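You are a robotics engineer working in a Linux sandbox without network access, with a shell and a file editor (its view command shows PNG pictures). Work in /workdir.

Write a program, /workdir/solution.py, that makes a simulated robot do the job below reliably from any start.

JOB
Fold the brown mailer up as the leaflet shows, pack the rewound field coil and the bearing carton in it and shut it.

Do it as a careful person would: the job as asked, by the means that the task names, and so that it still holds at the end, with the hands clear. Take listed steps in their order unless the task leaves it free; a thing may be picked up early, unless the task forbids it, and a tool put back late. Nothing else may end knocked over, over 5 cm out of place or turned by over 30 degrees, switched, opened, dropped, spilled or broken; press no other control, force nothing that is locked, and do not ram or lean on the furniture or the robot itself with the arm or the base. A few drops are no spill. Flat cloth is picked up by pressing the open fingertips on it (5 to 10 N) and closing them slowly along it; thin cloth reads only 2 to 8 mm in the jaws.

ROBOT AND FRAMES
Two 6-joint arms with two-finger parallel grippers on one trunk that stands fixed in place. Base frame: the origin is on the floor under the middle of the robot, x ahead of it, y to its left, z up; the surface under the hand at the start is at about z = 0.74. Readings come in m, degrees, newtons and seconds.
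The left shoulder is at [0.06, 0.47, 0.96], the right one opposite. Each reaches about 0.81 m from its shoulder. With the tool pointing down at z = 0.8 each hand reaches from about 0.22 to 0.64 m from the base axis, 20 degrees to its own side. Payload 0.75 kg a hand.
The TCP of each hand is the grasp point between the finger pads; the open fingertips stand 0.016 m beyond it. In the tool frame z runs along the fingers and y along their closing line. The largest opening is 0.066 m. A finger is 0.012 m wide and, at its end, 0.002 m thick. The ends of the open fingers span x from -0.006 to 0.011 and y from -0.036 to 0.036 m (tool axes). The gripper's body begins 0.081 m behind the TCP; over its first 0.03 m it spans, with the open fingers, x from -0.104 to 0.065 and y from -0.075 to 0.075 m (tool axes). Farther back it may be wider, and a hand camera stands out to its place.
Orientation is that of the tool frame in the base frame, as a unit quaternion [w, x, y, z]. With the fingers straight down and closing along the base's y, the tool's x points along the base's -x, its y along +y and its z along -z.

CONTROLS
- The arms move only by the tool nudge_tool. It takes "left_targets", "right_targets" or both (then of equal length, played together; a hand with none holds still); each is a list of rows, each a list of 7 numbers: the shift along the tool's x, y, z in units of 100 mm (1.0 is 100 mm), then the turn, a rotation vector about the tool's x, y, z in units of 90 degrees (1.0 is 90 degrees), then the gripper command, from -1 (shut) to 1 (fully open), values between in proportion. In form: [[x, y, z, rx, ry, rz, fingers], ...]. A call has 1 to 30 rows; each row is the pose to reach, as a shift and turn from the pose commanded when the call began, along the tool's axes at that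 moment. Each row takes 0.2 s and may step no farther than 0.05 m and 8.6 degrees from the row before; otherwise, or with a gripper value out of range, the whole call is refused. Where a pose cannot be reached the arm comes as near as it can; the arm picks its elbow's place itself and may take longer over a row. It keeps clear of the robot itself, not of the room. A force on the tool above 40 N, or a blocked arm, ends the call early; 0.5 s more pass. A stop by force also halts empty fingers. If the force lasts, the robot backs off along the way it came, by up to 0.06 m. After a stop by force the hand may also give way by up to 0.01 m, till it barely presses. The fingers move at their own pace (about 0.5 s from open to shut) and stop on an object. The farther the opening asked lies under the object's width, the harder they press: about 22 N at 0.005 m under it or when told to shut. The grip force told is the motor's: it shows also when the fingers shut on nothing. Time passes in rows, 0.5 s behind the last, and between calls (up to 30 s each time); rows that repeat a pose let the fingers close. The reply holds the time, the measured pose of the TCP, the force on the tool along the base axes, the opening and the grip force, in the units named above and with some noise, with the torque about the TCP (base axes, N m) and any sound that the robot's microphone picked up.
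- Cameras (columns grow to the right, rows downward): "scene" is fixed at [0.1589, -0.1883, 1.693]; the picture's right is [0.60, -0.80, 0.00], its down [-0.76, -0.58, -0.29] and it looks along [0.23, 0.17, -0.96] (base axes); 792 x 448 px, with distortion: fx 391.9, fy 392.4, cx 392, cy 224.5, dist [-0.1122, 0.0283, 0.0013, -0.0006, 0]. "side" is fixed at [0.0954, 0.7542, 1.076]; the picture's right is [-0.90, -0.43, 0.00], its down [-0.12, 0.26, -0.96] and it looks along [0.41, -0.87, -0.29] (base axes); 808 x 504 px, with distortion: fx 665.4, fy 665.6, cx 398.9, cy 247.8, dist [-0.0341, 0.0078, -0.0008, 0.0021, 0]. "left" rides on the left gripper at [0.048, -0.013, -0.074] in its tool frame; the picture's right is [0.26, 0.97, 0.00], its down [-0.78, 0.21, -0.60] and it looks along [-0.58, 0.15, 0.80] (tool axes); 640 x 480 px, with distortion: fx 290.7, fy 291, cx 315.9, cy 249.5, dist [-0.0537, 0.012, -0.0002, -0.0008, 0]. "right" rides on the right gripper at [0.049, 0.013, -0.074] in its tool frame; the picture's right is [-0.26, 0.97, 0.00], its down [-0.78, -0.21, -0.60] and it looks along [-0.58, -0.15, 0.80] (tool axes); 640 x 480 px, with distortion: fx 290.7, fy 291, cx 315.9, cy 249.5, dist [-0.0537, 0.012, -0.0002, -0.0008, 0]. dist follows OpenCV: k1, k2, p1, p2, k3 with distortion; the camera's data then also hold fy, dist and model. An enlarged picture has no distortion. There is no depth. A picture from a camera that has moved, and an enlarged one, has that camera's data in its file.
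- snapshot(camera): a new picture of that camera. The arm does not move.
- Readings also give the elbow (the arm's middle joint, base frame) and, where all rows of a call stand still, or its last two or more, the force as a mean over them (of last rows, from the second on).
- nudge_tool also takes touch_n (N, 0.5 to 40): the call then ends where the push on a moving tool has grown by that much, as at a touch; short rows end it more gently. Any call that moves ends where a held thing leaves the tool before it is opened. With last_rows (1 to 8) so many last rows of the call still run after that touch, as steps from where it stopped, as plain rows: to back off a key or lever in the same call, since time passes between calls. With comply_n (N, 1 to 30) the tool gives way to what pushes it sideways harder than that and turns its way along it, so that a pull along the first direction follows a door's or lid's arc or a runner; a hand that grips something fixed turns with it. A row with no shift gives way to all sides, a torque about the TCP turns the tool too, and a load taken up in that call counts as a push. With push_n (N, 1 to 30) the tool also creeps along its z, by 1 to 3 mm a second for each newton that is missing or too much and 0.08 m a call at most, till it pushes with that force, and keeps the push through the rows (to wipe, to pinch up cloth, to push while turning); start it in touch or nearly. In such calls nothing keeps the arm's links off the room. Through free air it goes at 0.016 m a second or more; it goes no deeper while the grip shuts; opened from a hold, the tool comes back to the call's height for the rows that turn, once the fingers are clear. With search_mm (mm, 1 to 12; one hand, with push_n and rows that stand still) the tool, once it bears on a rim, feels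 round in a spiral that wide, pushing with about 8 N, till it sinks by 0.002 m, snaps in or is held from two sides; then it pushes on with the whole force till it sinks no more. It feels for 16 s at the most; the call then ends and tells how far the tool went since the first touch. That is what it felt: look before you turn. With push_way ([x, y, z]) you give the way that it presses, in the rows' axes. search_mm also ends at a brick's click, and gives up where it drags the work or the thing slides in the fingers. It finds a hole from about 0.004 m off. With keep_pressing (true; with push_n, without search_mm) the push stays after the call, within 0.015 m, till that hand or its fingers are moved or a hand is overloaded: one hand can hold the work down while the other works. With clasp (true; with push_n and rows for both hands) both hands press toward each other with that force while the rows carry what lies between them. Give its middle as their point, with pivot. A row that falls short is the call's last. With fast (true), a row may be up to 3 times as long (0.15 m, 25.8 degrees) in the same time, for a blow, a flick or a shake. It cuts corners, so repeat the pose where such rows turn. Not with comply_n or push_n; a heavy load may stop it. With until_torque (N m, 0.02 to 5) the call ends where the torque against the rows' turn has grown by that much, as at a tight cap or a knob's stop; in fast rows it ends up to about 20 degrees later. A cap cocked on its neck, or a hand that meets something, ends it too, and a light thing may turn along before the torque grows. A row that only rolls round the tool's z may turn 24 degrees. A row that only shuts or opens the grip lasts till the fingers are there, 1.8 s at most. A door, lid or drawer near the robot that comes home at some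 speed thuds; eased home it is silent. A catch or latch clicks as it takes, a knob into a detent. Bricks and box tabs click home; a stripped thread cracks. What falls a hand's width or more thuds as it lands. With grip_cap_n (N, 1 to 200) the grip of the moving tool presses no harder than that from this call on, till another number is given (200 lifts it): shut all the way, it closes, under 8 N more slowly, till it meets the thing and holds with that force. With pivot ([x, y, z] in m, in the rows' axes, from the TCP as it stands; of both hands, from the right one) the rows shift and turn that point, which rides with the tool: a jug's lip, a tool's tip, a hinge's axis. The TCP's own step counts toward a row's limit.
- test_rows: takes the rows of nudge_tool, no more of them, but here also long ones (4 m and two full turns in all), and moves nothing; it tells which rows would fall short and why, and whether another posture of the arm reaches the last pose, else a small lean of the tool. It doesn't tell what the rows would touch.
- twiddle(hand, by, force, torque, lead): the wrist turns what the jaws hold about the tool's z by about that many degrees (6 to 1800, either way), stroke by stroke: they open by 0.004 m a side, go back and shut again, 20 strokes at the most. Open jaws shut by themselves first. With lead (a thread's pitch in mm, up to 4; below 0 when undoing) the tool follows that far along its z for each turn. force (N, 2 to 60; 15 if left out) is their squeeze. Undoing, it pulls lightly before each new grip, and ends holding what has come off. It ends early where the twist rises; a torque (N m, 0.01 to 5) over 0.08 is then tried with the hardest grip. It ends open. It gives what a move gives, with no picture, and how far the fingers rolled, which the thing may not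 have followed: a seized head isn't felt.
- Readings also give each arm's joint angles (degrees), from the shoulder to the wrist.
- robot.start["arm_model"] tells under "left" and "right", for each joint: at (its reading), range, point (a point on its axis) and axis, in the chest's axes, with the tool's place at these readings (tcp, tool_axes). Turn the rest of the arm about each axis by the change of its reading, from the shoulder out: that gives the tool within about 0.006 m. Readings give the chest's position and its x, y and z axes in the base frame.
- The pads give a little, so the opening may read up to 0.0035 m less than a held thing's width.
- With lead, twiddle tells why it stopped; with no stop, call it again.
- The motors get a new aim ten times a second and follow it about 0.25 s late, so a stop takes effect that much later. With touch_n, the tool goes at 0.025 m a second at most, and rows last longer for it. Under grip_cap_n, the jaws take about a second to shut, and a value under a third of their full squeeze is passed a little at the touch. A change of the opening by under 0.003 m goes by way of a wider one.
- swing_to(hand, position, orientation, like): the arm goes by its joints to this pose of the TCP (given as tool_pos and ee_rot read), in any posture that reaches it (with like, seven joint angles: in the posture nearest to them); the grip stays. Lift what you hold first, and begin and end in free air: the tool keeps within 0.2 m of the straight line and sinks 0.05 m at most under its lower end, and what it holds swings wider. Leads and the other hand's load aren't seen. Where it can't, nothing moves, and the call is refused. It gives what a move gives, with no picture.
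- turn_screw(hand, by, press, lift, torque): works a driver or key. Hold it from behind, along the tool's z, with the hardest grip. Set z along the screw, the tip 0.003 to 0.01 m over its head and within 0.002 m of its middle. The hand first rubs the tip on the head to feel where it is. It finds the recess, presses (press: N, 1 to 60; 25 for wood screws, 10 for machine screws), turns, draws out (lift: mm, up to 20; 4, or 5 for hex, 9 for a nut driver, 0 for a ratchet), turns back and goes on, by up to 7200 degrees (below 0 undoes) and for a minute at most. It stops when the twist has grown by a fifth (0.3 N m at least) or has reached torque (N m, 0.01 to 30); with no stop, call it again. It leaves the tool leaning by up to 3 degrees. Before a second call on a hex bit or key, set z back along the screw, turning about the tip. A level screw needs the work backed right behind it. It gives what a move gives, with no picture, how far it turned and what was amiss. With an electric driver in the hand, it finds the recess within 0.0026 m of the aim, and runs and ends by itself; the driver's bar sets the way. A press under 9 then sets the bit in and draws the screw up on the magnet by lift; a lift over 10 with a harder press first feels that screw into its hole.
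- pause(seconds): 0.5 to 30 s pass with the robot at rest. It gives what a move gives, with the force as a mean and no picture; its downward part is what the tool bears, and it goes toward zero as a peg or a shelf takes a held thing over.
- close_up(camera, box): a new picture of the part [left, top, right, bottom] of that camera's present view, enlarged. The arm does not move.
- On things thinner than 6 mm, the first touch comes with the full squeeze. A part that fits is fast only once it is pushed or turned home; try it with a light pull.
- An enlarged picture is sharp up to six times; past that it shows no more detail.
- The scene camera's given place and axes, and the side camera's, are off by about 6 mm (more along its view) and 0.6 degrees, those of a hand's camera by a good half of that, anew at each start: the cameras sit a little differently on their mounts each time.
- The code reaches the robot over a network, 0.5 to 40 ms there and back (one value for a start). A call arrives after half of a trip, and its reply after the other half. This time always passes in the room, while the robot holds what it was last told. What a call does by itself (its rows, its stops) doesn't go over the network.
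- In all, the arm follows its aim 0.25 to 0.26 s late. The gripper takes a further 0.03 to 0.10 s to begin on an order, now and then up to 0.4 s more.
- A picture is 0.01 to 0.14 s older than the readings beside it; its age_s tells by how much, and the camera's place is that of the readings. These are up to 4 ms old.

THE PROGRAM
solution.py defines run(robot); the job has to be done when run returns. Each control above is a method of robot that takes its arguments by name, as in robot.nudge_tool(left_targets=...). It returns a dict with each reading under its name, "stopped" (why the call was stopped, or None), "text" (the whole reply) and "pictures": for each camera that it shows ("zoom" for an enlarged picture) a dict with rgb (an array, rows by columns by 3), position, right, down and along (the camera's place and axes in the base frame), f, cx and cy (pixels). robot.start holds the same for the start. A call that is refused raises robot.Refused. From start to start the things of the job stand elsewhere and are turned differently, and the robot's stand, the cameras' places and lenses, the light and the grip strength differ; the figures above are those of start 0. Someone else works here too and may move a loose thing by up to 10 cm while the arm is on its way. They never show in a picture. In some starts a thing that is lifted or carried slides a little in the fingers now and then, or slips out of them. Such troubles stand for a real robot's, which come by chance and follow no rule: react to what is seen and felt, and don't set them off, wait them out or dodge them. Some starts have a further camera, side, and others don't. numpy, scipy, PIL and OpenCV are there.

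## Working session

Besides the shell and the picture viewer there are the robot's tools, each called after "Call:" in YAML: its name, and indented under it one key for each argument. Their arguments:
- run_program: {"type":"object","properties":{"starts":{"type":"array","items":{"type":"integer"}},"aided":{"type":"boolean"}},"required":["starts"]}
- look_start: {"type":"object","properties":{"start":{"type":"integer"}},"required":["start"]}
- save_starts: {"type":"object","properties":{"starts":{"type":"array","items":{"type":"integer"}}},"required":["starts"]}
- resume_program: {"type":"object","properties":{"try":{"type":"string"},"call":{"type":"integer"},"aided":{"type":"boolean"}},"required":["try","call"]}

Start 0 reads:
t: 0.0
left_tool_pos: [0.3371, 0.1039, 1.0403]
left_ee_rot: [-0.004, 0.002, 1.0, 0.007]
left_contact_force: [1.2, 0.8, 0.3]
left_torque: [-0.07, 0.0, 0.03]
left_opening: 0.0658
left_grip_force: 0.1
left_joint angles: [52.9, 21.0, 0.0, 64.9, 0.0, 95.0, 52.6]
left_elbow: [0.157, 0.3407, 1.2211]
right_tool_pos: [0.3677, -0.2628, 0.9747]
right_ee_rot: [-0.005, -0.002, 1.0, -0.004]
right_contact_force: [1.0, 0.0, 0.6]
right_torque: [-0.03, 0.01, -0.02]
right_opening: 0.0661
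right_grip_force: 0.0
right_joint angles: [34.0, 4.8, 0.0, 100.5, -0.1, 75.5, 33.8]
right_elbow: [0.1301, -0.4264, 1.2548]
chest position: [-0.0001, 0.0001, 0.9599]
chest axes: [[1.0, 0.0, 0.0], [0.0, 1.0, 0.0], [0.0, 0.0, 1.0]]
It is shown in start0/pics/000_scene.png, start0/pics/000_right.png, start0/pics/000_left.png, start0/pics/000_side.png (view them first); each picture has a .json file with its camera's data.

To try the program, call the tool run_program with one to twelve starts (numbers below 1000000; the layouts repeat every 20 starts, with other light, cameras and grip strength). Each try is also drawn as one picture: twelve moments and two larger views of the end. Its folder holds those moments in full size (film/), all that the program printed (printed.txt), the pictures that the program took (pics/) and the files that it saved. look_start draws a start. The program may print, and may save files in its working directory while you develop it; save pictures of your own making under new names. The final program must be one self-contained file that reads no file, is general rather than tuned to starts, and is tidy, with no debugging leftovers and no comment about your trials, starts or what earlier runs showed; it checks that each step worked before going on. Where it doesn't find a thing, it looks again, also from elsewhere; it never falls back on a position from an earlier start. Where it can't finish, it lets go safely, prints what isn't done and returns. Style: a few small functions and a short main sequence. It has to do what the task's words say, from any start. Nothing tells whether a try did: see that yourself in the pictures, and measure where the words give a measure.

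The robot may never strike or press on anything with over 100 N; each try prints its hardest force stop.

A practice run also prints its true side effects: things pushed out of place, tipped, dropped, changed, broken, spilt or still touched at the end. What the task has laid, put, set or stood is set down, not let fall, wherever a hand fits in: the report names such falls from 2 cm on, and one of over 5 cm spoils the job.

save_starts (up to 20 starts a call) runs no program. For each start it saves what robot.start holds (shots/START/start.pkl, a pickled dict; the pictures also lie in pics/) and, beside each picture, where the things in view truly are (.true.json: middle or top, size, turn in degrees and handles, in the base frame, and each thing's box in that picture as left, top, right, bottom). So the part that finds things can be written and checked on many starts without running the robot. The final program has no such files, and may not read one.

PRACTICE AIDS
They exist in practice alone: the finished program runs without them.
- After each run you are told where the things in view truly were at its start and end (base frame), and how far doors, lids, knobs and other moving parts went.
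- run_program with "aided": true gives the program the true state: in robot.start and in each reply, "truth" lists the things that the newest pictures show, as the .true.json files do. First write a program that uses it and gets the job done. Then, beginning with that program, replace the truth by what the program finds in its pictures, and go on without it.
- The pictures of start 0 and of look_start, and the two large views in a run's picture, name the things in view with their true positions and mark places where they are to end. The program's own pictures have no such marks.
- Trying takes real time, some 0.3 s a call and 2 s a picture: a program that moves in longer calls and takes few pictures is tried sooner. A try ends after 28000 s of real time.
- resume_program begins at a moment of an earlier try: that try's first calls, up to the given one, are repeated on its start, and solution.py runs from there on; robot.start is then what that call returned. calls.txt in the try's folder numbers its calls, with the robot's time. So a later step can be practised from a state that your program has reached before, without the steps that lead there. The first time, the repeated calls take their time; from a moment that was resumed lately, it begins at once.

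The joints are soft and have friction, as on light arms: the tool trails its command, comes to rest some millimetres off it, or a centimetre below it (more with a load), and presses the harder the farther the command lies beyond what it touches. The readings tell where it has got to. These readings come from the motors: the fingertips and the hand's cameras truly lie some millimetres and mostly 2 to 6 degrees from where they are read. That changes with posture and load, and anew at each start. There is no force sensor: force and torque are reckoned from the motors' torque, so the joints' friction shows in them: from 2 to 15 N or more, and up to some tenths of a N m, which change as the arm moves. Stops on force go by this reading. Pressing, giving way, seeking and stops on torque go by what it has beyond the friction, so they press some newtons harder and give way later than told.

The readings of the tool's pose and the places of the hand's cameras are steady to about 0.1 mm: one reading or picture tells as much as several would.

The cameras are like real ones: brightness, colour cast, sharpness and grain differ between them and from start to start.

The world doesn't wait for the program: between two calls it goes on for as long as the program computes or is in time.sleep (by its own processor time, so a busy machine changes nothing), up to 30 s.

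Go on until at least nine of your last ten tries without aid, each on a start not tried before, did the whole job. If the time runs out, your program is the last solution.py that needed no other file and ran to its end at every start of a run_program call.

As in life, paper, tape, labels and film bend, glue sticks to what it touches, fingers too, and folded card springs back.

```bash
cd /workdir; ls -laR . | head -50; nproc; free -g; python3 -c "import cv2, scipy, numpy; print(cv2.__version__, scipy.__version__, numpy.__version__)"; pip list 2>/dev/null
```

```text
.:
total 16
drwxr-xr-x  4 agent agent 4096 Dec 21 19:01 .
drwxr-xr-x 22 root  root  4096 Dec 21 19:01 ..
drwxr-xr-x  2 agent agent 4096 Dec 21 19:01 pics
drwxr-xr-x  3 agent agent 4096 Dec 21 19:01 start0

./pics:
total 8
drwxr-xr-x 2 agent agent 4096 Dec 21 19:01 .
drwxr-xr-x 4 agent agent 4096 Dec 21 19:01 ..

./start0:
total 12
drwxr-xr-x 3 agent agent 4096 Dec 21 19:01 .
drwxr-xr-x 4 agent agent 4096 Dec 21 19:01 ..
drwxr-xr-x 2 agent agent 4096 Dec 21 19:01 pics

./start0/pics:
total 1808
drwxr-xr-x 2 agent agent   4096 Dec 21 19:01 .
drwxr-xr-x 3 agent agent   4096 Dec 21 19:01 ..
-rw-r--r-- 1 agent agent    276 Jan  1  1970 000_left.json
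-rw-r--r-- 1 agent agent 424020 Jan  1  1970 000_left.png
-rw-r--r-- 1 agent agent    279 Jan  1  1970 000_right.json
-rw-r--r-- 1 agent agent 395056 Jan  1  1970 000_right.png
-rw-r--r-- 1 agent agent    277 Jan  1  1970 000_scene.json
-rw-r--r-- 1 agent agent 482752 Jan  1  1970 000_scene.png
-rw-r--r-- 1 agent agent    277 Jan  1  1970 000_side.json
-rw-r--r-- 1 agent agent 517352 Jan  1  1970 000_side.png
2
               total        used        free      shared  buff/cache   available
Mem:               3           0           3           0           0           3
Swap:              0           0           0
4.12.0 1.16.1 2.3.5
```

View /workdir/start0/pics/000_scene.png

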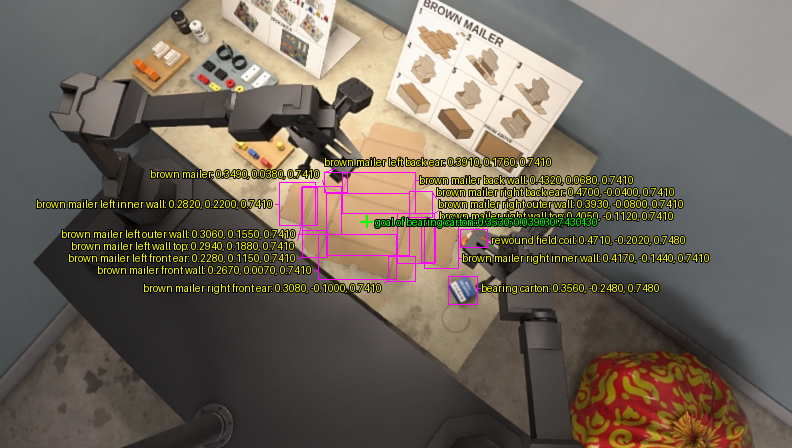

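View /workdir/start0/pics/000_right.png

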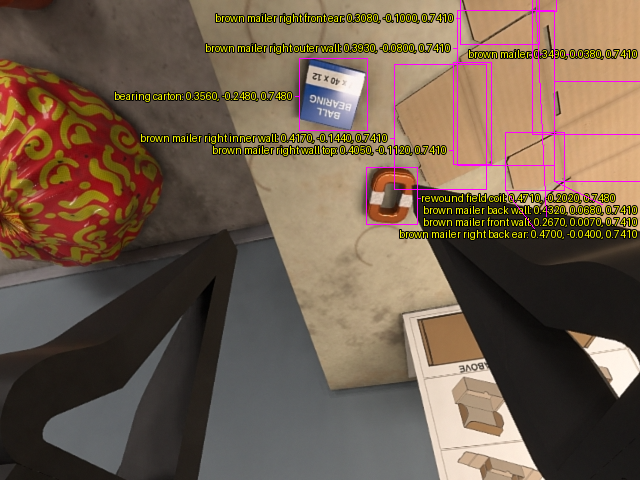

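View /workdir/start0/pics/000_left.png

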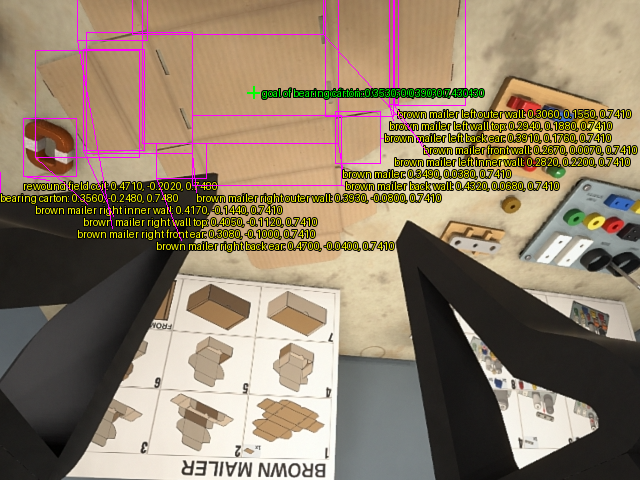

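View /workdir/start0/pics/000_side.png

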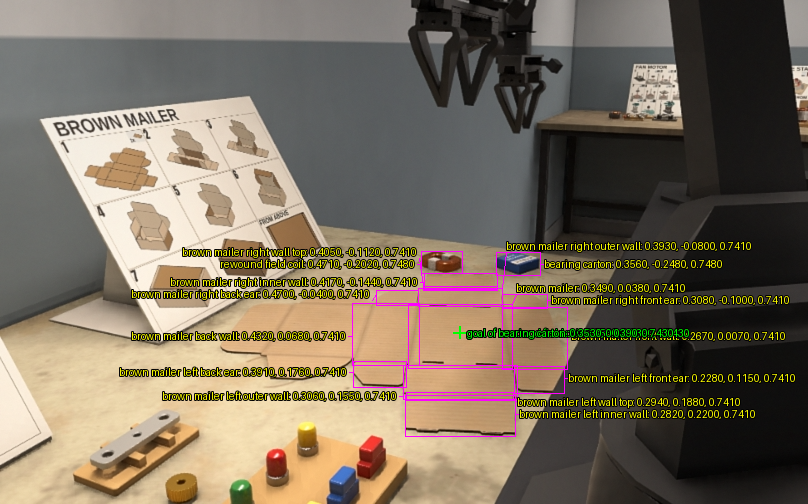

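Call:
save_starts:
  starts: [0,1,2,3,4,5,6,7,8,9,10,11,12,13,14,15,16,17,18,19]

```text
shots/0: start.pkl, pics/000_scene.true.json, pics/000_right.true.json, pics/000_left.true.json, pics/000_side.true.json
shots/1: start.pkl, pics/000_scene.true.json, pics/000_right.true.json, pics/000_left.true.json, pics/000_side.true.json
shots/2: start.pkl, pics/000_scene.true.json, pics/000_right.true.json, pics/000_left.true.json, pics/000_side.true.json
shots/3: start.pkl, pics/000_scene.true.json, pics/000_right.true.json, pics/000_left.true.json, pics/000_side.true.json
shots/4: start.pkl, pics/000_scene.true.json, pics/000_right.true.json, pics/000_left.true.json, pics/000_side.true.json
shots/5: start.pkl, pics/000_scene.true.json, pics/000_right.true.json, pics/000_left.true.json, pics/000_side.true.json
shots/6: start.pkl, pics/000_scene.true.json, pics/000_right.true.json, pics/000_left.true.json, pics/000_side.true.json
shots/7: start.pkl, pics/000_scene.true.json, pics/000_right.true.json, pics/000_left.true.json, pics/000_side.true.json
shots/8: start.pkl, pics/000_scene.true.json, pics/000_right.true.json, pics/000_left.true.json, pics/000_side.true.json
shots/9: start.pkl, pics/000_scene.true.json, pics/000_right.true.json, pics/000_left.true.json, pics/000_side.true.json
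shots/10: start.pkl, pics/000_scene.true.json, pics/000_right.true.json, pics/000_left.true.json, pics/000_side.true.json
shots/11: start.pkl, pics/000_scene.true.json, pics/000_right.true.json, pics/000_left.true.json, pics/000_side.true.json
shots/12: start.pkl, pics/000_scene.true.json, pics/000_right.true.json, pics/000_left.true.json, pics/000_side.true.json
shots/13: start.pkl, pics/000_scene.true.json, pics/000_right.true.json, pics/000_left.true.json, pics/000_side.true.json
shots/14: start.pkl, pics/000_scene.true.json, pics/000_right.true.json, pics/000_left.true.json, pics/000_side.true.json
shots/15: start.pkl, pics/000_scene.true.json, pics/000_right.true.json, pics/000_left.true.json, pics/000_side.true.json
shots/16: start.pkl, pics/000_scene.true.json, pics/000_right.true.json, pics/000_left.true.json, pics/000_side.true.json
shots/17: start.pkl, pics/000_scene.true.json, pics/000_right.true.json, pics/000_left.true.json, pics/000_side.true.json
shots/18: start.pkl, pics/000_scene.true.json, pics/000_right.true.json, pics/000_left.true.json, pics/000_side.true.json
shots/19: start.pkl, pics/000_scene.true.json, pics/000_right.true.json, pics/000_left.true.json, pics/000_side.true.json
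```

```bash
cd /workdir; cat start0/pics/*.json; ls -R shots | head -40
```

```text
{"position": [0.2892, 0.0903, 1.114], "right": [-0.2496, 0.9682, 0.0134], "down": [0.7827, 0.1937, 0.5915], "along": [0.5701, 0.1582, -0.8063], "f": 290.7, "cx": 315.9, "cy": 249.5, "fy": 291.0, "dist": [-0.0537, 0.012, -0.0002, -0.0008, 0], "model": "radial", "age_s": 0.043}{"position": [0.3203, -0.2491, 1.0484], "right": [0.2554, 0.9668, -0.0128], "down": [0.7822, -0.1988, 0.5904], "along": [0.5682, -0.1607, -0.807], "f": 290.7, "cx": 315.9, "cy": 249.5, "fy": 291.0, "dist": [-0.0537, 0.012, -0.0002, -0.0008, 0], "model": "radial", "age_s": 0.034}{"position": [0.1589, -0.1883, 1.693], "right": [0.6046, -0.7965, 0.0], "down": [-0.7634, -0.5795, -0.2852], "along": [0.2272, 0.1724, -0.9585], "f": 391.9, "cx": 392.0, "cy": 224.5, "fy": 392.4, "dist": [-0.1122, 0.0283, 0.0013, -0.0006, 0], "model": "radial", "age_s": 0.051}{"position": [0.0954, 0.7542, 1.076], "right": [-0.9034, -0.4288, 0.0], "down": [-0.1227, 0.2585, -0.9582], "along": [0.4109, -0.8656, -0.2862], "f": 665.4, "cx": 398.9, "cy": 247.8, "fy": 665.6, "dist": [-0.0341, 0.0078, -0.0008, 0.0021, 0], "model": "radial", "age_s": 0.045}shots:
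0
1
10
11
12
13
14
15
16
17
18
19
2
3
4
5
6
7
8
9

shots/0:
pics
start.pkl

shots/0/pics:
000_left.json
000_left.png
000_left.true.json
000_right.json
000_right.png
000_right.true.json
000_scene.json
000_scene.png
000_scene.true.json
000_side.json
000_side.png
000_side.true.json
```

```bash
cd /workdir; python3 -c "
import json,pickle
print(json.dumps(json.load(open('shots/0/pics/000_scene.true.json')),indent=0).replace('\n',' '))
s=pickle.load(open('shots/0/start.pkl','rb'))
for k,v in s.items():
    if k=='pictures':
        for c,p in v.items(): print(c,{a:(b if a!='rgb' else b.shape) for a,b in p.items()})
    else: print(k,':',v)
"
```

```text
{ "time_s": 0.0, "things": [ { "name": "brown mailer", "centre": [ 0.349, 0.038, 0.741 ], "size": [ 0.186, 0.113, 0.003 ], "yaw": -70.0, "tilt": 0, "foot_top_z": [ 0.74, 0.743 ], "box": [ 326, 193, 409, 255 ] }, { "name": "rewound field coil", "centre": [ 0.471, -0.202, 0.748 ], "size": [ 0.062, 0.046, 0.017 ], "yaw": -18.0, "tilt": 0, "foot_top_z": [ 0.74, 0.757 ], "box": [ 460, 229, 487, 247 ] }, { "name": "brown mailer inside", "top": [ 0.353, 0.039, 0.743 ], "size": [ 0.142, 0.086 ], "yaw": -70.0 }, { "name": "bearing carton", "centre": [ 0.356, -0.248, 0.748 ], "size": [ 0.05, 0.05, 0.017 ], "yaw": -115.0, "tilt": 0, "foot_top_z": [ 0.74, 0.757 ], "box": [ 448, 276, 477, 304 ] }, { "name": "brown mailer right inner wall", "centre": [ 0.417, -0.144, 0.741 ], "handles": [ [ 0.425, -0.166, 0.741 ] ], "moves": "turns", "axis": [ -0.94, -0.35, 0.0 ], "pivot": [ 0.406, -0.115, 0.741 ], "now": 0.0, "shut_open": [ 90.0, 0.0 ], "box": [ 424, 222, 458, 268 ] }, { "name": "brown mailer right wall top", "centre": [ 0.405, -0.112, 0.741 ], "moves": "turns", "axis": [ -0.94, -0.35, 0.0 ], "pivot": [ 0.403, -0.109, 0.741 ], "now": 0.0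, "shut_open": [ 90.0, 0.0 ], "box": [ 421, 222, 435, 262 ] }, { "name": "brown mailer right front ear", "centre": [ 0.308, -0.1, 0.741 ], "handles": [ [ 0.318, -0.117, 0.741 ] ], "moves": "turns", "axis": [ -0.94, -0.35, 0.0 ], "pivot": [ 0.297, -0.077, 0.741 ], "now": -0.0, "shut_open": [ 90.0, 0.0 ], "box": [ 388, 256, 415, 281 ] }, { "name": "brown mailer right outer wall", "centre": [ 0.393, -0.08, 0.741 ], "moves": "turns", "axis": [ -0.94, -0.35, 0.0 ], "pivot": [ 0.382, -0.05, 0.741 ], "now": -0.0, "shut_open": [ 90.0, 0.0 ], "box": [ 397, 213, 434, 263 ] }, { "name": "brown mailer left outer wall", "centre": [ 0.306, 0.155, 0.741 ], "moves": "turns", "axis": [ 0.94, 0.35, 0.0 ], "pivot": [ 0.317, 0.125, 0.741 ], "now": -0.0, "shut_open": [ 90.0, 0.0 ], "box": [ 302, 186, 341, 234 ] }, { "name": "brown mailer left back ear", "centre": [ 0.391, 0.176, 0.741 ], "handles": [ [ 0.38, 0.192, 0.741 ] ], "moves": "turns", "axis": [ 0.94, 0.35, 0.0 ], "pivot": [ 0.401, 0.153, 0.741 ], "now": 0.0, "shut_open": [ 90.0, 0.0 ], "box": [ 324, 172, 347, 192 ] }, { "name": "brown mailer left wall top", "centre": [ 0.294, 0.188, 0.741 ], "moves": "turns", "axis": [ 0.94, 0.35, 0.0 ], "pivot": [ 0.295, 0.184, 0.741 ], "now": 0.0, "shut_open": [ 90.0, 0.0 ], "box": [ 301, 187, 317, 225 ] }, { "name": "brown mailer back wall", "centre": [ 0.432, 0.068, 0.741 ], "moves": "turns", "axis": [ 0.35, -0.94, 0.0 ], "pivot": [ 0.402, 0.057, 0.741 ], "now": -0.0, "shut_open": [ 90.0, 0.0 ], "box": [ 342, 172, 415, 213 ] }, { "name": "brown mailer left front ear", "centre": [ 0.228, 0.115, 0.741 ], "handles": [ [ 0.225, 0.135, 0.741 ] ], "moves": "turns", "axis": [ 0.94, 0.35, 0.0 ], "pivot": [ 0.235, 0.091, 0.741 ], "now": -0.0, "shut_open": [ 90.0, 0.0 ], "box": [ 302, 230, 327, 257 ] }, {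 "name": "brown mailer front wall", "centre": [ 0.267, 0.007, 0.741 ], "moves": "turns", "axis": [ -0.35, 0.94, 0.0 ], "pivot": [ 0.296, 0.018, 0.741 ], "now": 0.0, "shut_open": [ 90.0, 0.0 ], "box": [ 318, 234, 396, 279 ] }, { "name": "brown mailer left inner wall", "centre": [ 0.282, 0.22, 0.741 ], "handles": [ [ 0.274, 0.242, 0.741 ] ], "moves": "turns", "axis": [ 0.94, 0.35, 0.0 ], "pivot": [ 0.293, 0.191, 0.741 ], "now": 0.0, "shut_open": [ 90.0, 0.0 ], "box": [ 279, 182, 315, 225 ] }, { "name": "brown mailer right back ear", "centre": [ 0.47, -0.04, 0.741 ], "handles": [ [ 0.474, -0.06, 0.741 ] ], "moves": "turns", "axis": [ -0.94, -0.35, 0.0 ], "pivot": [ 0.464, -0.016, 0.741 ], "now": 0.0, "shut_open": [ 90.0, 0.0 ], "box": [ 409, 191, 432, 217 ] } ] }
stopped : None
text : t: 0.0
left_tool_pos: [0.3371, 0.1039, 1.0403]
left_ee_rot: [-0.004, 0.002, 1.0, 0.007]
left_contact_force: [1.2, 0.8, 0.3]
left_torque: [-0.07, 0.0, 0.03]
left_opening: 0.0658
left_grip_force: 0.1
left_joint angles: [52.9, 21.0, 0.0, 64.9, 0.0, 95.0, 52.6]
left_elbow: [0.157, 0.3407, 1.2211]
right_tool_pos: [0.3677, -0.2628, 0.9747]
right_ee_rot: [-0.005, -0.002, 1.0, -0.004]
right_contact_force: [1.0, 0.0, 0.6]
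right_torque: [-0.03, 0.01, -0.02]
right_opening: 0.0661
right_grip_force: 0.0
right_joint angles: [34.0, 4.8, 0.0, 100.5, -0.1, 75.5, 33.8]
right_elbow: [0.1301, -0.4264, 1.2548]
chest position: [-0.0001, 0.0001, 0.9599]
chest axes: [[1.0, 0.0, 0.0], [0.0, 1.0, 0.0], [0.0, 0.0, 1.0]]
t : 0.0
left_tool_pos : [0.3371, 0.1039, 1.0403]
left_ee_rot : [-0.004, 0.002, 1.0, 0.007]
left_contact_force : [1.2, 0.8, 0.3]
left_torque : [-0.07, 0.0, 0.03]
left_opening : 0.0658
left_grip_force : 0.1
left_joint angles : [52.9, 21.0, 0.0, 64.9, 0.0, 95.0, 52.6]
left_elbow : [0.157, 0.3407, 1.2211]
right_tool_pos : [0.3677, -0.2628, 0.9747]
right_ee_rot : [-0.005, -0.002, 1.0, -0.004]
right_contact_force : [1.0, 0.0, 0.6]
right_torque : [-0.03, 0.01, -0.02]
right_opening : 0.0661
right_grip_force : 0.0
right_joint angles : [34.0, 4.8, 0.0, 100.5, -0.1, 75.5, 33.8]
right_elbow : [0.1301, -0.4264, 1.2548]
chest position : [-0.0001, 0.0001, 0.9599]
chest axes : [[1.0, 0.0, 0.0], [0.0, 1.0, 0.0], [0.0, 0.0, 1.0]]
scene {'position': array([ 0.1589, -0.1883,  1.693 ]), 'right': array([ 0.6046, -0.7965,  0.    ]), 'down': array([-0.7634, -0.5795, -0.2852]), 'along': array([ 0.2272,  0.1724, -0.9585]), 'f': 391.9, 'cx': 392.0, 'cy': 224.5, 'fy': 392.4, 'dist': array([-0.1122,  0.0283,  0.0013, -0.0006,  0.    ]), 'model': 'radial', 'age_s': 0.051, 'rgb': (448, 792, 3)}
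right {'position': array([ 0.3203, -0.2491,  1.0484]), 'right': array([ 0.2554,  0.9668, -0.0128]), 'down': array([ 0.7822, -0.1988,  0.5904]), 'along': array([ 0.5682, -0.1607, -0.807 ]), 'f': 290.7, 'cx': 315.9, 'cy': 249.5, 'fy': 291.0, 'dist': array([-0.0537,  0.012 , -0.0002, -0.0008,  0.    ]), 'model': 'radial', 'age_s': 0.034, 'rgb': (480, 640, 3)}
left {'position': array([0.2892, 0.0903, 1.114 ]), 'right': array([-0.2496,  0.9682,  0.0134]), 'down': array([0.7827, 0.1937, 0.5915]), 'along': array([ 0.5701,  0.1582, -0.8063]), 'f': 290.7, 'cx': 315.9, 'cy': 249.5, 'fy': 291.0, 'dist': array([-0.0537,  0.012 , -0.0002, -0.0008,  0.    ]), 'model': 'radial', 'age_s': 0.043, 'rgb': (480, 640, 3)}
side {'position': array([0.0954, 0.7542, 1.076 ]), 'right': array([-0.9034, -0.4288,  0.    ]), 'down': array([-0.1227,  0.2585, -0.9582]), 'along': array([ 0.4109, -0.8656, -0.2862]), 'f': 665.4, 'cx': 398.9, 'cy': 247.8, 'fy': 665.6, 'dist': array([-0.0341,  0.0078, -0.0008,  0.0021,  0.    ]), 'model': 'radial', 'age_s': 0.045, 'rgb': (504, 808, 3)}
arm_model : {'left': {'at': [52.86, 21.02, 0.0, 64.92, 0.01, 95.01, 52.59], 'range': [[-175.0, 175.0], [-104.0, 70.0], [0.0, 0.0], [2.0, 178.0], [-175.0, 175.0], [-105.0, 126.0], [-175.0, 175.0]], 'point': [[0.06, 0.47, -0.0481], [0.06, 0.47, 0.0], [0.06, 0.47, 0.0], [0.1585, 0.3399, 0.2587], [0.279, 0.1809, 0.2728], [0.3392, 0.1013, 0.2799], [0.3381, 0.1027, 0.1752]], 'axis': [[0.0, 0.0, -1.0], [0.7972, 0.6037, 0.0], [0.0, 0.0, 0.0], [0.7972, 0.6037, 0.0], [-0.6022, 0.7952, -0.0707], [0.7972, 0.6037, -0.0003], [0.0103, -0.0132, 0.9999]], 'slides': [False, False, False, False, False, False, False], 'tcp': [0.3372, 0.104, 0.0802], 'tool_axes': [[-0.9999, 0.004, 0.0095], [0.0041, 0.9999, 0.0131], [-0.0095, 0.0131, -0.9999]]}, 'right':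 {'at': [33.95, 4.84, 0.0, 100.53, -0.06, 75.46, 33.76], 'range': [[-175.0, 175.0], [-104.0, 70.0], [0.0, 0.0], [2.0, 178.0], [-175.0, 175.0], [-105.0, 126.0], [-175.0, 175.0]], 'point': [[0.06, -0.47, -0.048], [0.06, -0.47, 0.0], [0.06, -0.47, 0.0], [0.1302, -0.4227, 0.2939], [0.2902, -0.315, 0.2409], [0.3702, -0.2612, 0.2144], [0.369, -0.2621, 0.1097]], 'axis': [[0.0, 0.0, 1.0], [-0.5585, 0.8295, 0.0], [0.0, 0.0, 0.0], [-0.5585, 0.8295, 0.0], [0.7998, 0.5386, -0.2651], [-0.5588, 0.8293, -0.001], [-0.0114, -0.0089, -0.9999]], 'slides': [False, False, False, False, False, False, False], 'tcp': [0.3679, -0.2629, 0.0147], 'tool_axes': [[-0.9999, -0.0028, 0.0107], [-0.0029, 1.0, -0.0089], [-0.0106, -0.0089, -0.9999]]}}
```

```bash
cd /workdir; mkdir -p tmp; python3 -c "
import cv2,numpy as np
for g in range(0,20,6):
    ims=[cv2.imread(f'shots/{i}/pics/000_scene.png') for i in range(g,min(g+6,20))]
    ims=[cv2.resize(i,(792,448)) for i in ims]
    while len(ims)<6: ims.append(ims[0]*0)
    cv2.imwrite(f'tmp/m{g}.png',np.vstack([np.hstack(ims[k:k+2]) for k in (0,2,4)]))
"
```

```text
(no output)
```

View /workdir/tmp/m0.png

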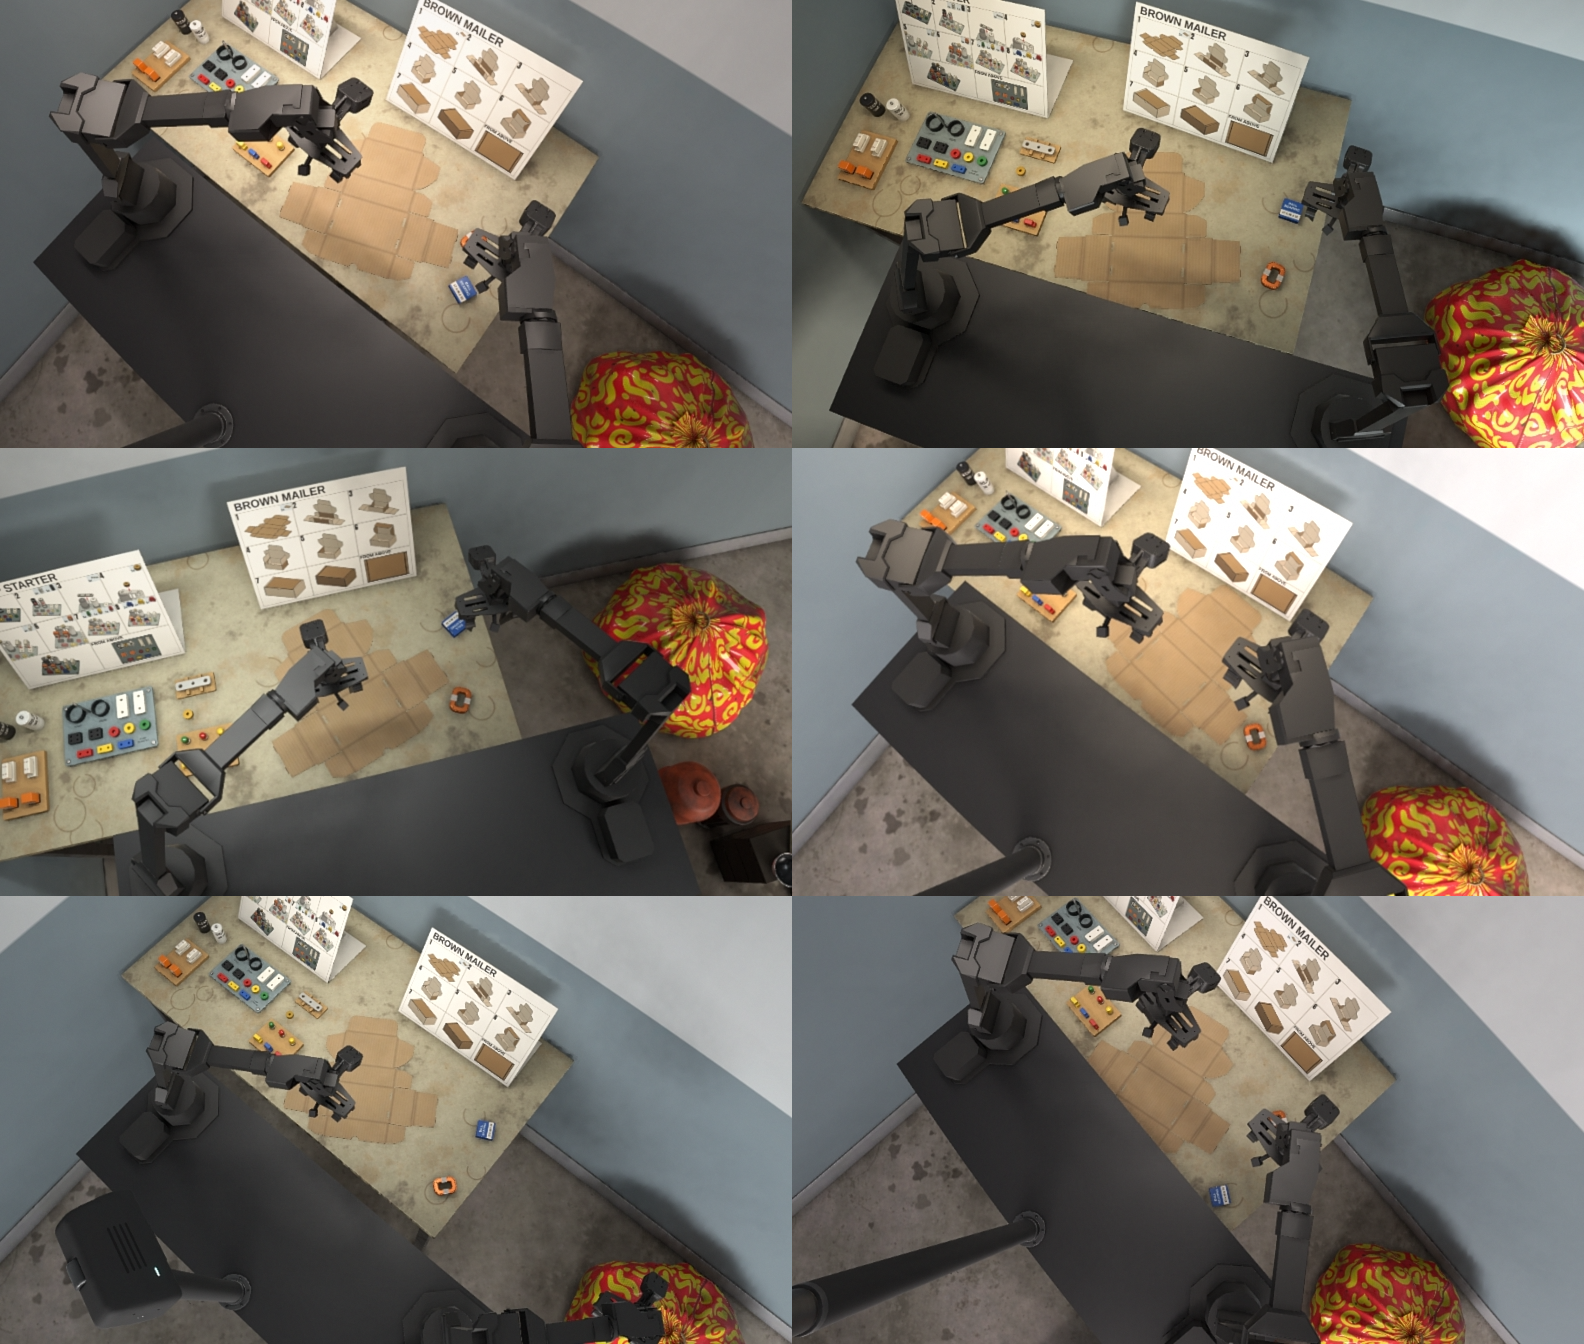

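```bash
cd /workdir; cat > tmp/tab.py <<'E'
import json,pickle,glob,numpy as np
for i in range(20):
    T={}
    for f in glob.glob(f'shots/{i}/pics/*.true.json'):
        for t in json.load(open(f))['things']: T[t['name']]=t
    s=pickle.load(open(f'shots/{i}/start.pkl','rb'))
    m=T['brown mailer']
    print(i,m['centre'],m['size'],m['yaw'],'in',T.get('brown mailer inside',{}).get('size'),'| coil',[(T[k]['centre'],T[k]['size'],T[k]['yaw']) for k in ('rewound field coil','bearing carton') if k in T], len(T), list(s['pictures']))
    if i==0: names=set(T)
    print('   ',set(T)-names, s['left_tool_pos'],s['right_tool_pos'], s['pictures']['scene']['position'], s['pictures']['scene']['f'], s['pictures']['scene']['rgb'].shape,s['pictures']['left']['f'], s['chest position'])
E
python3 tmp/tab.py
```

```text
0 [0.349, 0.038, 0.741] [0.186, 0.113, 0.003] -70.0 in [0.142, 0.086] | coil [([0.471, -0.202, 0.748], [0.062, 0.046, 0.017], -18.0), ([0.356, -0.248, 0.748], [0.05, 0.05, 0.017], -115.0)] 16 ['scene', 'right', 'left', 'side']
    set() [0.3371, 0.1039, 1.0403] [0.3677, -0.2628, 0.9747] [ 0.1589 -0.1883  1.693 ] 391.9 (448, 792, 3) 290.7 [-0.0001, 0.0001, 0.9599]
1 [0.311, 0.044, 0.741] [0.186, 0.113, 0.003] -75.0 in [0.142, 0.086] | coil [([0.356, -0.258, 0.748], [0.062, 0.046, 0.017], 170.0), ([0.528, -0.261, 0.748], [0.05, 0.05, 0.017], -93.0)] 16 ['scene', 'right', 'left', 'side']
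    {'brown mailer left lid wing', 'brown mailer lid'} [0.3455, 0.0705, 1.0288] [0.4412, -0.3265, 0.9818] [ 0.0301 -0.1545  2.0409] 551.5 (448, 792, 3) 290.7 [-0.0001, 0.0002, 0.96]
2 [0.35, 0.012, 0.741] [0.186, 0.113, 0.003] -71.0 in [0.142, 0.086] | coil [([0.318, -0.228, 0.748], [0.062, 0.046, 0.017], -27.0), ([0.516, -0.27, 0.748], [0.05, 0.05, 0.017], 117.0)] 16 ['scene', 'right', 'left', 'side']
    {'brown mailer left lid wing', 'brown mailer lid'} [0.3444, 0.0722, 0.968] [0.4173, -0.2857, 0.9733] [-1.0000e-04  2.8400e-02  2.0341e+00] 551.5 (448, 792, 3) 290.7 [0.0002, -0.0002, 0.96]
3 [0.322, 0.032, 0.741] [0.186, 0.113, 0.003] -98.0 in [0.142, 0.086] | coil [([0.31, -0.239, 0.748], [0.062, 0.046, 0.017], 51.0), ([0.452, -0.216, 0.748], [0.05, 0.05, 0.017], -142.0)] 16 ['scene', 'right', 'left', 'side']
    set() [0.2769, 0.0809, 1.074] [0.3081, -0.1735, 1.0735] [ 0.1258 -0.1614  1.6963] 377.8 (448, 792, 3) 290.7 [0.0001, 0.0, 0.9599]
4 [0.412, 0.117, 0.741] [0.186, 0.113, 0.003] -58.0 in [0.142, 0.086] | coil [([0.37, -0.232, 0.748], [0.062, 0.046, 0.017], -41.0), ([0.576, -0.221, 0.748], [0.05, 0.05, 0.017], 27.0)] 16 ['scene', 'right', 'left', 'side']
    set() [0.2764, 0.0831, 1.0516] [0.3126, -0.7287, 0.9873] [ 0.0193 -0.3311  2.2607] 551.5 (448, 792, 3) 290.7 [-0.0001, -0.0001, 0.9599]
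5 [0.261, 0.075, 0.741] [0.186, 0.113, 0.003] -74.0 in [0.142, 0.086] | coil [([0.477, -0.209, 0.748], [0.062, 0.046, 0.017], -117.0), ([0.218, -0.255, 0.748], [0.05, 0.05, 0.017], 61.0)] 16 ['scene', 'right', 'left', 'side']
    {'brown mailer left lid wing', 'brown mailer right lid wing', 'brown mailer tuck flap', 'brown mailer lid'} [0.3403, 0.0907, 1.0407] [0.35, -0.2274, 1.0226] [ 0.1906 -0.1467  1.7728] 368.9 (448, 792, 3) 290.7 [-0.0001, 0.0001, 0.9601]
6 [0.332, 0.026, 0.741] [0.186, 0.113, 0.003] -101.0 in [0.142, 0.086] | coil [([0.389, -0.285, 0.748], [0.062, 0.046, 0.017], -169.0), ([0.453, -0.202, 0.748], [0.05, 0.05, 0.017], 5.0)] 16 ['scene', 'right', 'left', 'side']
    {'brown mailer left lid wing', 'brown mailer lid'} [0.3435, 0.0783, 0.9955] [0.3529, -0.2223, 1.0596] [ 0.2387 -0.1346  1.6873] 396.1 (448, 792, 3) 290.7 [-0.0002, 0.0, 0.96]
7 [0.311, 0.04, 0.741] [0.186, 0.113, 0.003] -76.0 in [0.142, 0.086] | coil [([0.549, -0.237, 0.748], [0.062, 0.046, 0.017], 142.0), ([0.314, -0.246, 0.748], [0.05, 0.05, 0.017], 126.0)] 16 ['scene', 'right', 'left', 'side']
    set() [0.2776, 0.0799, 1.0691] [0.428, -0.3414, 0.992] [ 0.2138 -0.2622  1.6908] 421.2 (448, 792, 3) 290.7 [-0.0001, 0.0, 0.9601]
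8 [0.327, -0.017, 0.741] [0.186, 0.113, 0.003] -86.0 in [0.142, 0.086] | coil [([0.544, -0.228, 0.748], [0.062, 0.046, 0.017], -84.0), ([0.383, -0.321, 0.748], [0.05, 0.05, 0.017], 1.0)] 16 ['scene', 'right', 'left', 'side']
    {'brown mailer left lid wing', 'brown mailer lid'} [0.3497, 0.0378, 1.0037] [0.4563, -0.3343, 1.0057] [ 0.3015 -0.2994  1.7132] 467.3 (448, 792, 3) 290.7 [-0.0002, 0.0001, 0.9601]
9 [0.359, 0.019, 0.741] [0.186, 0.113, 0.003] -63.0 in [0.142, 0.086] | coil [([0.416, -0.328, 0.748], [0.062, 0.046, 0.017], -153.0), ([0.573, -0.227, 0.748], [0.05, 0.05, 0.017], -112.0)] 16 ['scene', 'right', 'left', 'side']
    {'red link plug'} [0.2817, 0.0598, 1.0611] [0.466, -0.3547, 0.9917] [ 0.2402 -0.1383  1.7441] 441.5 (448, 792, 3) 290.7 [-0.0001, 0.0001, 0.96]
10 [0.335, 0.07, 0.741] [0.186, 0.113, 0.003] -83.0 in [0.142, 0.086] | coil [([0.321, -0.271, 0.748], [0.062, 0.046, 0.017], -28.0), ([0.548, -0.238, 0.748], [0.05, 0.05, 0.017], 106.0)] 16 ['scene', 'right', 'left', 'side']
    {'brown mailer lid'} [0.3462, 0.0654, 1.0384] [0.3633, -0.206, 1.0479] [0.1762 0.6714 1.4212] 541.8 (448, 792, 3) 290.7 [0.0001, 0.0001, 0.9601]
11 [0.326, 0.068, 0.741] [0.186, 0.113, 0.003] -72.0 in [0.142, 0.086] | coil [([0.378, -0.264, 0.748], [0.062, 0.046, 0.017], 74.0), ([0.498, -0.265, 0.748], [0.05, 0.05, 0.017], -146.0)] 16 ['scene', 'right', 'left', 'side']
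    {'brown mailer lid'} [0.3449, 0.0743, 1.0273] [0.3649, -0.2031, 1.0323] [0.0048 0.0809 2.0269] 551.5 (448, 792, 3) 290.7 [0.0002, -0.0001, 0.9599]
12 [0.325, 0.065, 0.741] [0.186, 0.113, 0.003] -58.0 in [0.142, 0.086] | coil [([0.327, -0.199, 0.748], [0.062, 0.046, 0.017], -5.0), ([0.461, -0.206, 0.748], [0.05, 0.05, 0.017], 80.0)] 16 ['scene', 'right', 'left', 'side']
    {'brown mailer left lid wing', 'brown mailer lid'} [0.3351, 0.1085, 0.9933] [0.3555, -0.2192, 1.0344] [0.0753 0.1265 1.7093] 517.0 (448, 792, 3) 290.7 [0.0001, 0.0001, 0.9601]
13 [0.286, -0.042, 0.741] [0.186, 0.113, 0.003] -57.0 in [0.142, 0.086] | coil [([0.484, -0.219, 0.748], [0.062, 0.046, 0.017], 115.0), ([0.246, -0.235, 0.748], [0.05, 0.05, 0.017], 39.0)] 16 ['scene', 'right', 'left', 'side']
    {'brown mailer left lid wing', 'brown mailer lid'} [0.2872, 0.0089, 0.9442] [0.4311, -0.3558, 1.0247] [0.2289 0.6782 1.3308] 530.9 (448, 792, 3) 290.7 [0.0001, 0.0001, 0.9601]
14 [0.341, 0.061, 0.741] [0.186, 0.113, 0.003] -69.0 in [0.142, 0.086] | coil [([0.521, -0.225, 0.748], [0.062, 0.046, 0.017], -3.0), ([0.347, -0.245, 0.748], [0.05, 0.05, 0.017], -27.0)] 16 ['scene', 'right', 'left', 'side']
    {'brown mailer left lid wing'} [0.3322, 0.1192, 1.0418] [0.3125, -0.1643, 1.0585] [ 0.0156 -0.1804  2.0304] 551.5 (448, 792, 3) 290.7 [0.0, -0.0, 0.9602]
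15 [0.278, 0.011, 0.741] [0.186, 0.113, 0.003] -90.0 in [0.142, 0.086] | coil [([0.442, -0.24, 0.748], [0.062, 0.046, 0.017], 140.0), ([0.226, -0.24, 0.748], [0.05, 0.05, 0.017], 171.0)] 16 ['scene', 'right', 'left', 'side']
    {'brown mailer left lid wing', 'brown mailer right lid wing', 'brown mailer lid'} [0.3499, 0.0341, 0.9699] [0.4089, -0.3053, 0.9705] [ 0.0369 -0.1173  1.7238] 402.3 (448, 792, 3) 290.7 [-0.0, 0.0, 0.9598]
16 [0.361, 0.065, 0.741] [0.186, 0.113, 0.003] -76.0 in [0.142, 0.086] | coil [([0.349, -0.248, 0.748], [0.062, 0.046, 0.017], -16.0), ([0.624, -0.226, 0.748], [0.05, 0.05, 0.017], 38.0)] 16 ['scene', 'right', 'left', 'side']
    {'brown mailer left lid wing', 'brown mailer lid'} [0.3907, 0.1458, 0.9762] [0.3936, -0.2392, 0.9691] [ 0.271  -0.0903  1.741 ] 408.4 (448, 792, 3) 290.7 [-0.0001, -0.0001, 0.9599]
17 [0.341, 0.041, 0.741] [0.186, 0.113, 0.003] -99.0 in [0.142, 0.086] | coil [([0.321, -0.257, 0.748], [0.062, 0.046, 0.017], 3.0), ([0.431, -0.251, 0.748], [0.05, 0.05, 0.017], 37.0)] 16 ['scene', 'right', 'left', 'side']
    {'brown mailer right lid wing'} [0.2807, 0.0664, 1.0721] [0.4312, -0.3709, 0.9697] [0.2607 0.1262 1.7374] 519.7 (448, 792, 3) 290.7 [-0.0, 0.0001, 0.96]
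18 [0.321, 0.079, 0.741] [0.186, 0.113, 0.003] -106.0 in [0.142, 0.086] | coil [([0.536, -0.235, 0.748], [0.062, 0.046, 0.017], 105.0), ([0.399, -0.268, 0.748], [0.05, 0.05, 0.017], -93.0)] 16 ['scene', 'right', 'left', 'side']
    {'brown mailer right lid wing'} [0.2826, 0.0569, 1.0572] [0.3581, -0.2146, 1.0132] [0.2508 0.1962 1.6921] 448.5 (448, 792, 3) 290.7 [0.0, 0.0001, 0.96]
19 [0.312, 0.057, 0.741] [0.186, 0.113, 0.003] -112.0 in [0.142, 0.086] | coil [([0.274, -0.252, 0.748], [0.062, 0.046, 0.017], -120.0), ([0.387, -0.237, 0.748], [0.05, 0.05, 0.017], -105.0)] 16 ['scene', 'right', 'left', 'side']
    {'brown mailer right lid wing'} [0.2842, 0.0488, 1.0458] [0.3084, -0.1726, 1.0635] [0.2275 0.1837 1.7494] 518.1 (448, 792, 3) 290.7 [0.0001, 0.0, 0.9598]
```

```bash
cd /workdir; cat > solution.py <<'E'
import numpy as np, cv2
def run(robot):
    print([a for a in dir(robot) if not a.startswith('_')])
    for cam,box in (('side',[30,90,330,320]),('scene',[385,0,590,185]),('side',[60,120,180,210]),('side',[140,110,290,190]),('side',[85,165,300,260]),('side',[120,200,335,320])):
        r=robot.close_up(camera=cam,box=box)
        print(r['text'])
    print(robot.start.get('truth'))
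E
```

```text
(no output)
```

Call:
run_program:
  starts: [0]
  aided: true

```text
start 0: the program ran to its end; ended at 0 s after 6 calls; force stops 0; side effects: none; picture: runs/002_start0/film.png
truly, at the start (base frame, m): brown mailer middle [0.349, 0.038, 0.741], turned -70.0 degrees; rewound field coil middle [0.471, -0.202, 0.748], turned -18.0 degrees; brown mailer inside top [0.353, 0.039, 0.743], turned -70.0 degrees; bearing carton middle [0.356, -0.248, 0.748], turned -115.0 degrees; brown mailer right inner wall middle [0.417, -0.144, 0.741], turned to 0.0 degrees (shut 90.0, open 0.0); brown mailer right wall top middle [0.405, -0.112, 0.741], turned to 0.0 degrees (shut 90.0, open 0.0); brown mailer right front ear middle [0.308, -0.1, 0.741], turned to -0.0 degrees (shut 90.0, open 0.0); brown mailer right outer wall middle [0.393, -0.08, 0.741], turned to -0.0 degrees (shut 90.0, open 0.0); brown mailer left outer wall middle [0.306, 0.155, 0.741], turned to -0.0 degrees (shut 90.0, open 0.0); brown mailer left back ear middle [0.391, 0.176, 0.741], turned to 0.0 degrees (shut 90.0, open 0.0); brown mailer left wall top middle [0.294, 0.188, 0.741], turned to 0.0 degrees (shut 90.0, open 0.0); brown mailer back wall middle [0.432, 0.068, 0.741], turned to -0.0 degrees (shut 90.0, open 0.0); brown mailer left front ear middle [0.228, 0.115, 0.741], turned to -0.0 degrees (shut 90.0, open 0.0); brown mailer front wall middle [0.267, 0.007, 0.741], turned to 0.0 degrees (shut 90.0, open 0.0); brown mailer left inner wall middle [0.282, 0.22, 0.741], turned to 0.0 degrees (shut 90.0, open 0.0); brown mailer right back ear middle [0.47, -0.04, 0.741], turned to 0.0 degrees (shut 90.0, open 0.0)
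truly, at the end (base frame, m): brown mailer middle [0.349, 0.038, 0.741], turned -70.0 degrees; rewound field coil middle [0.471, -0.202, 0.748], turned -18.0 degrees; brown mailer inside top [0.353, 0.039, 0.743], turned -70.0 degrees; bearing carton middle [0.356, -0.248, 0.748], turned -115.0 degrees; brown mailer right inner wall middle [0.417, -0.144, 0.741], turned to 0.0 degrees (shut 90.0, open 0.0); brown mailer right wall top middle [0.405, -0.112, 0.741], turned to 0.0 degrees (shut 90.0, open 0.0); brown mailer right front ear middle [0.308, -0.1, 0.741], turned to -0.0 degrees (shut 90.0, open 0.0); brown mailer right outer wall middle [0.393, -0.08, 0.741], turned to -0.0 degrees (shut 90.0, open 0.0); brown mailer left outer wall middle [0.306, 0.155, 0.741], turned to -0.0 degrees (shut 90.0, open 0.0); brown mailer left back ear middle [0.391, 0.176, 0.741], turned to 0.0 degrees (shut 90.0, open 0.0); brown mailer left wall top middle [0.294, 0.188, 0.741], turned to 0.0 degrees (shut 90.0, open 0.0); brown mailer back wall middle [0.432, 0.068, 0.741], turned to -0.0 degrees (shut 90.0, open 0.0); brown mailer left front ear middle [0.228, 0.115, 0.741], turned to -0.0 degrees (shut 90.0, open 0.0); brown mailer front wall middle [0.267, 0.007, 0.741], turned to 0.0 degrees (shut 90.0, open 0.0); brown mailer left inner wall middle [0.282, 0.22, 0.741], turned to 0.0 degrees (shut 90.0, open 0.0); brown mailer right back ear middle [0.47, -0.04, 0.741], turned to 0.0 degrees (shut 90.0, open 0.0)
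truly, parts that move: brown mailer right inner wall turns from 90 (shut) to 0 (open) degrees: 0 at the start, 0 to 0 on the way, 0 at the end; brown mailer right wall top turns from 90 (shut) to 0 (open) degrees: 0 at the start, 0 to 0 on the way, 0 at the end; brown mailer right front ear turns from 90 (shut) to 0 (open) degrees: -0 at the start, -0 to -0 on the way, -0 at the end; brown mailer right outer wall turns from 90 (shut) to 0 (open) degrees: -0 at the start, -0 to -0 on the way, -0 at the end; brown mailer left outer wall turns from 90 (shut) to 0 (open) degrees: -0 at the start, -0 to -0 on the way, -0 at the end; brown mailer left back ear turns from 90 (shut) to 0 (open) degrees: 0 at the start, 0 to 0 on the way, 0 at the end; brown mailer left wall top turns from 90 (shut) to 0 (open) degrees: 0 at the start, 0 to 0 on the way, 0 at the end; brown mailer back wall turns from 90 (shut) to 0 (open) degrees: -0 at the start, -0 to -0 on the way, -0 at the end
'name': 'brown mailer right inner wall', 'centre': [0.417, -0.144, 0.741], 'handles': [[0.425, -0.166, 0.741]], 'moves': 'turns', 'axis': [-0.94, -0.35, 0.0], 'pivot': [0.406, -0.115, 0.741], 'now': 0.0, 'shut_open': [90.0, 0.0]}, {'name': 'brown mailer right wall top', 'centre': [0.405, -0.112, 0.741], 'moves': 'turns', 'axis': [-0.94, -0.35, 0.0], 'pivot': [0.403, -0.109, 0.741], 'now': 0.0, 'shut_open': [90.0, 0.0]}, {'name': 'brown mailer right front ear', 'centre': [0.308, -0.1, 0.741], 'handles': [[0.318, -0.117, 0.741]], 'moves': 'turns', 'axis': [-0.94, -0.35, 0.0], 'pivot': [0.297, -0.077, 0.741], 'now': -0.0, 'shut_open': [90.0, 0.0]}, {'name': 'brown mailer right outer wall', 'centre': [0.393, -0.08, 0.741], 'moves': 'turns', 'axis': [-0.94, -0.35, 0.0], 'pivot': [0.382, -0.05, 0.741], 'now':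 -0.0, 'shut_open': [90.0, 0.0]}, {'name': 'brown mailer left outer wall', 'centre': [0.306, 0.155, 0.741], 'moves': 'turns', 'axis': [0.94, 0.35, 0.0], 'pivot': [0.317, 0.125, 0.741], 'now': -0.0, 'shut_open': [90.0, 0.0]}, {'name': 'brown mailer left back ear', 'centre': [0.391, 0.176, 0.741], 'handles': [[0.38, 0.192, 0.741]], 'moves': 'turns', 'axis': [0.94, 0.35, 0.0], 'pivot': [0.401, 0.153, 0.741], 'now': 0.0, 'shut_open': [90.0, 0.0]}, {'name': 'brown mailer left wall top', 'centre': [0.294, 0.188, 0.741], 'moves': 'turns', 'axis': [0.94, 0.35, 0.0], 'pivot': [0.295, 0.184, 0.741], 'now': 0.0, 'shut_open': [90.0, 0.0]}, {'name': 'brown mailer back wall', 'centre': [0.432, 0.068, 0.741], 'moves': 'turns', 'axis': [0.35, -0.94, 0.0], 'pivot': [0.402, 0.057, 0.741], 'now': -0.0, 'shut_open': [90.0, 0.0]}, {'name': 'brown mailer left front ear', 'centre': [0.228, 0.115, 0.741], 'handles': [[0.225, 0.135, 0.741]], 'moves': 'turns', 'axis': [0.94, 0.35, 0.0], 'pivot': [0.235, 0.091, 0.741], 'now': -0.0, 'shut_open': [90.0, 0.0]}, {'name': 'brown mailer front wall', 'centre': [0.267, 0.007, 0.741], 'moves': 'turns', 'axis': [-0.35, 0.94, 0.0], 'pivot': [0.296, 0.018, 0.741], 'now': 0.0, 'shut_open': [90.0, 0.0]}, {'name': 'brown mailer left inner wall', 'centre': [0.282, 0.22, 0.741], 'handles': [[0.274, 0.242, 0.741]], 'moves': 'turns', 'axis': [0.94, 0.35, 0.0], 'pivot': [0.293, 0.191, 0.741], 'now': 0.0, 'shut_open': [90.0, 0.0]}, {'name': 'brown mailer right back ear', 'centre': [0.47, -0.04, 0.741], 'handles': [[0.474, -0.06, 0.741]], 'moves': 'turns', 'axis': [-0.94, -0.35, 0.0], 'pivot': [0.464, -0.016, 0.741], 'now': 0.0, 'shut_open': [90.0, 0.0]}]
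```

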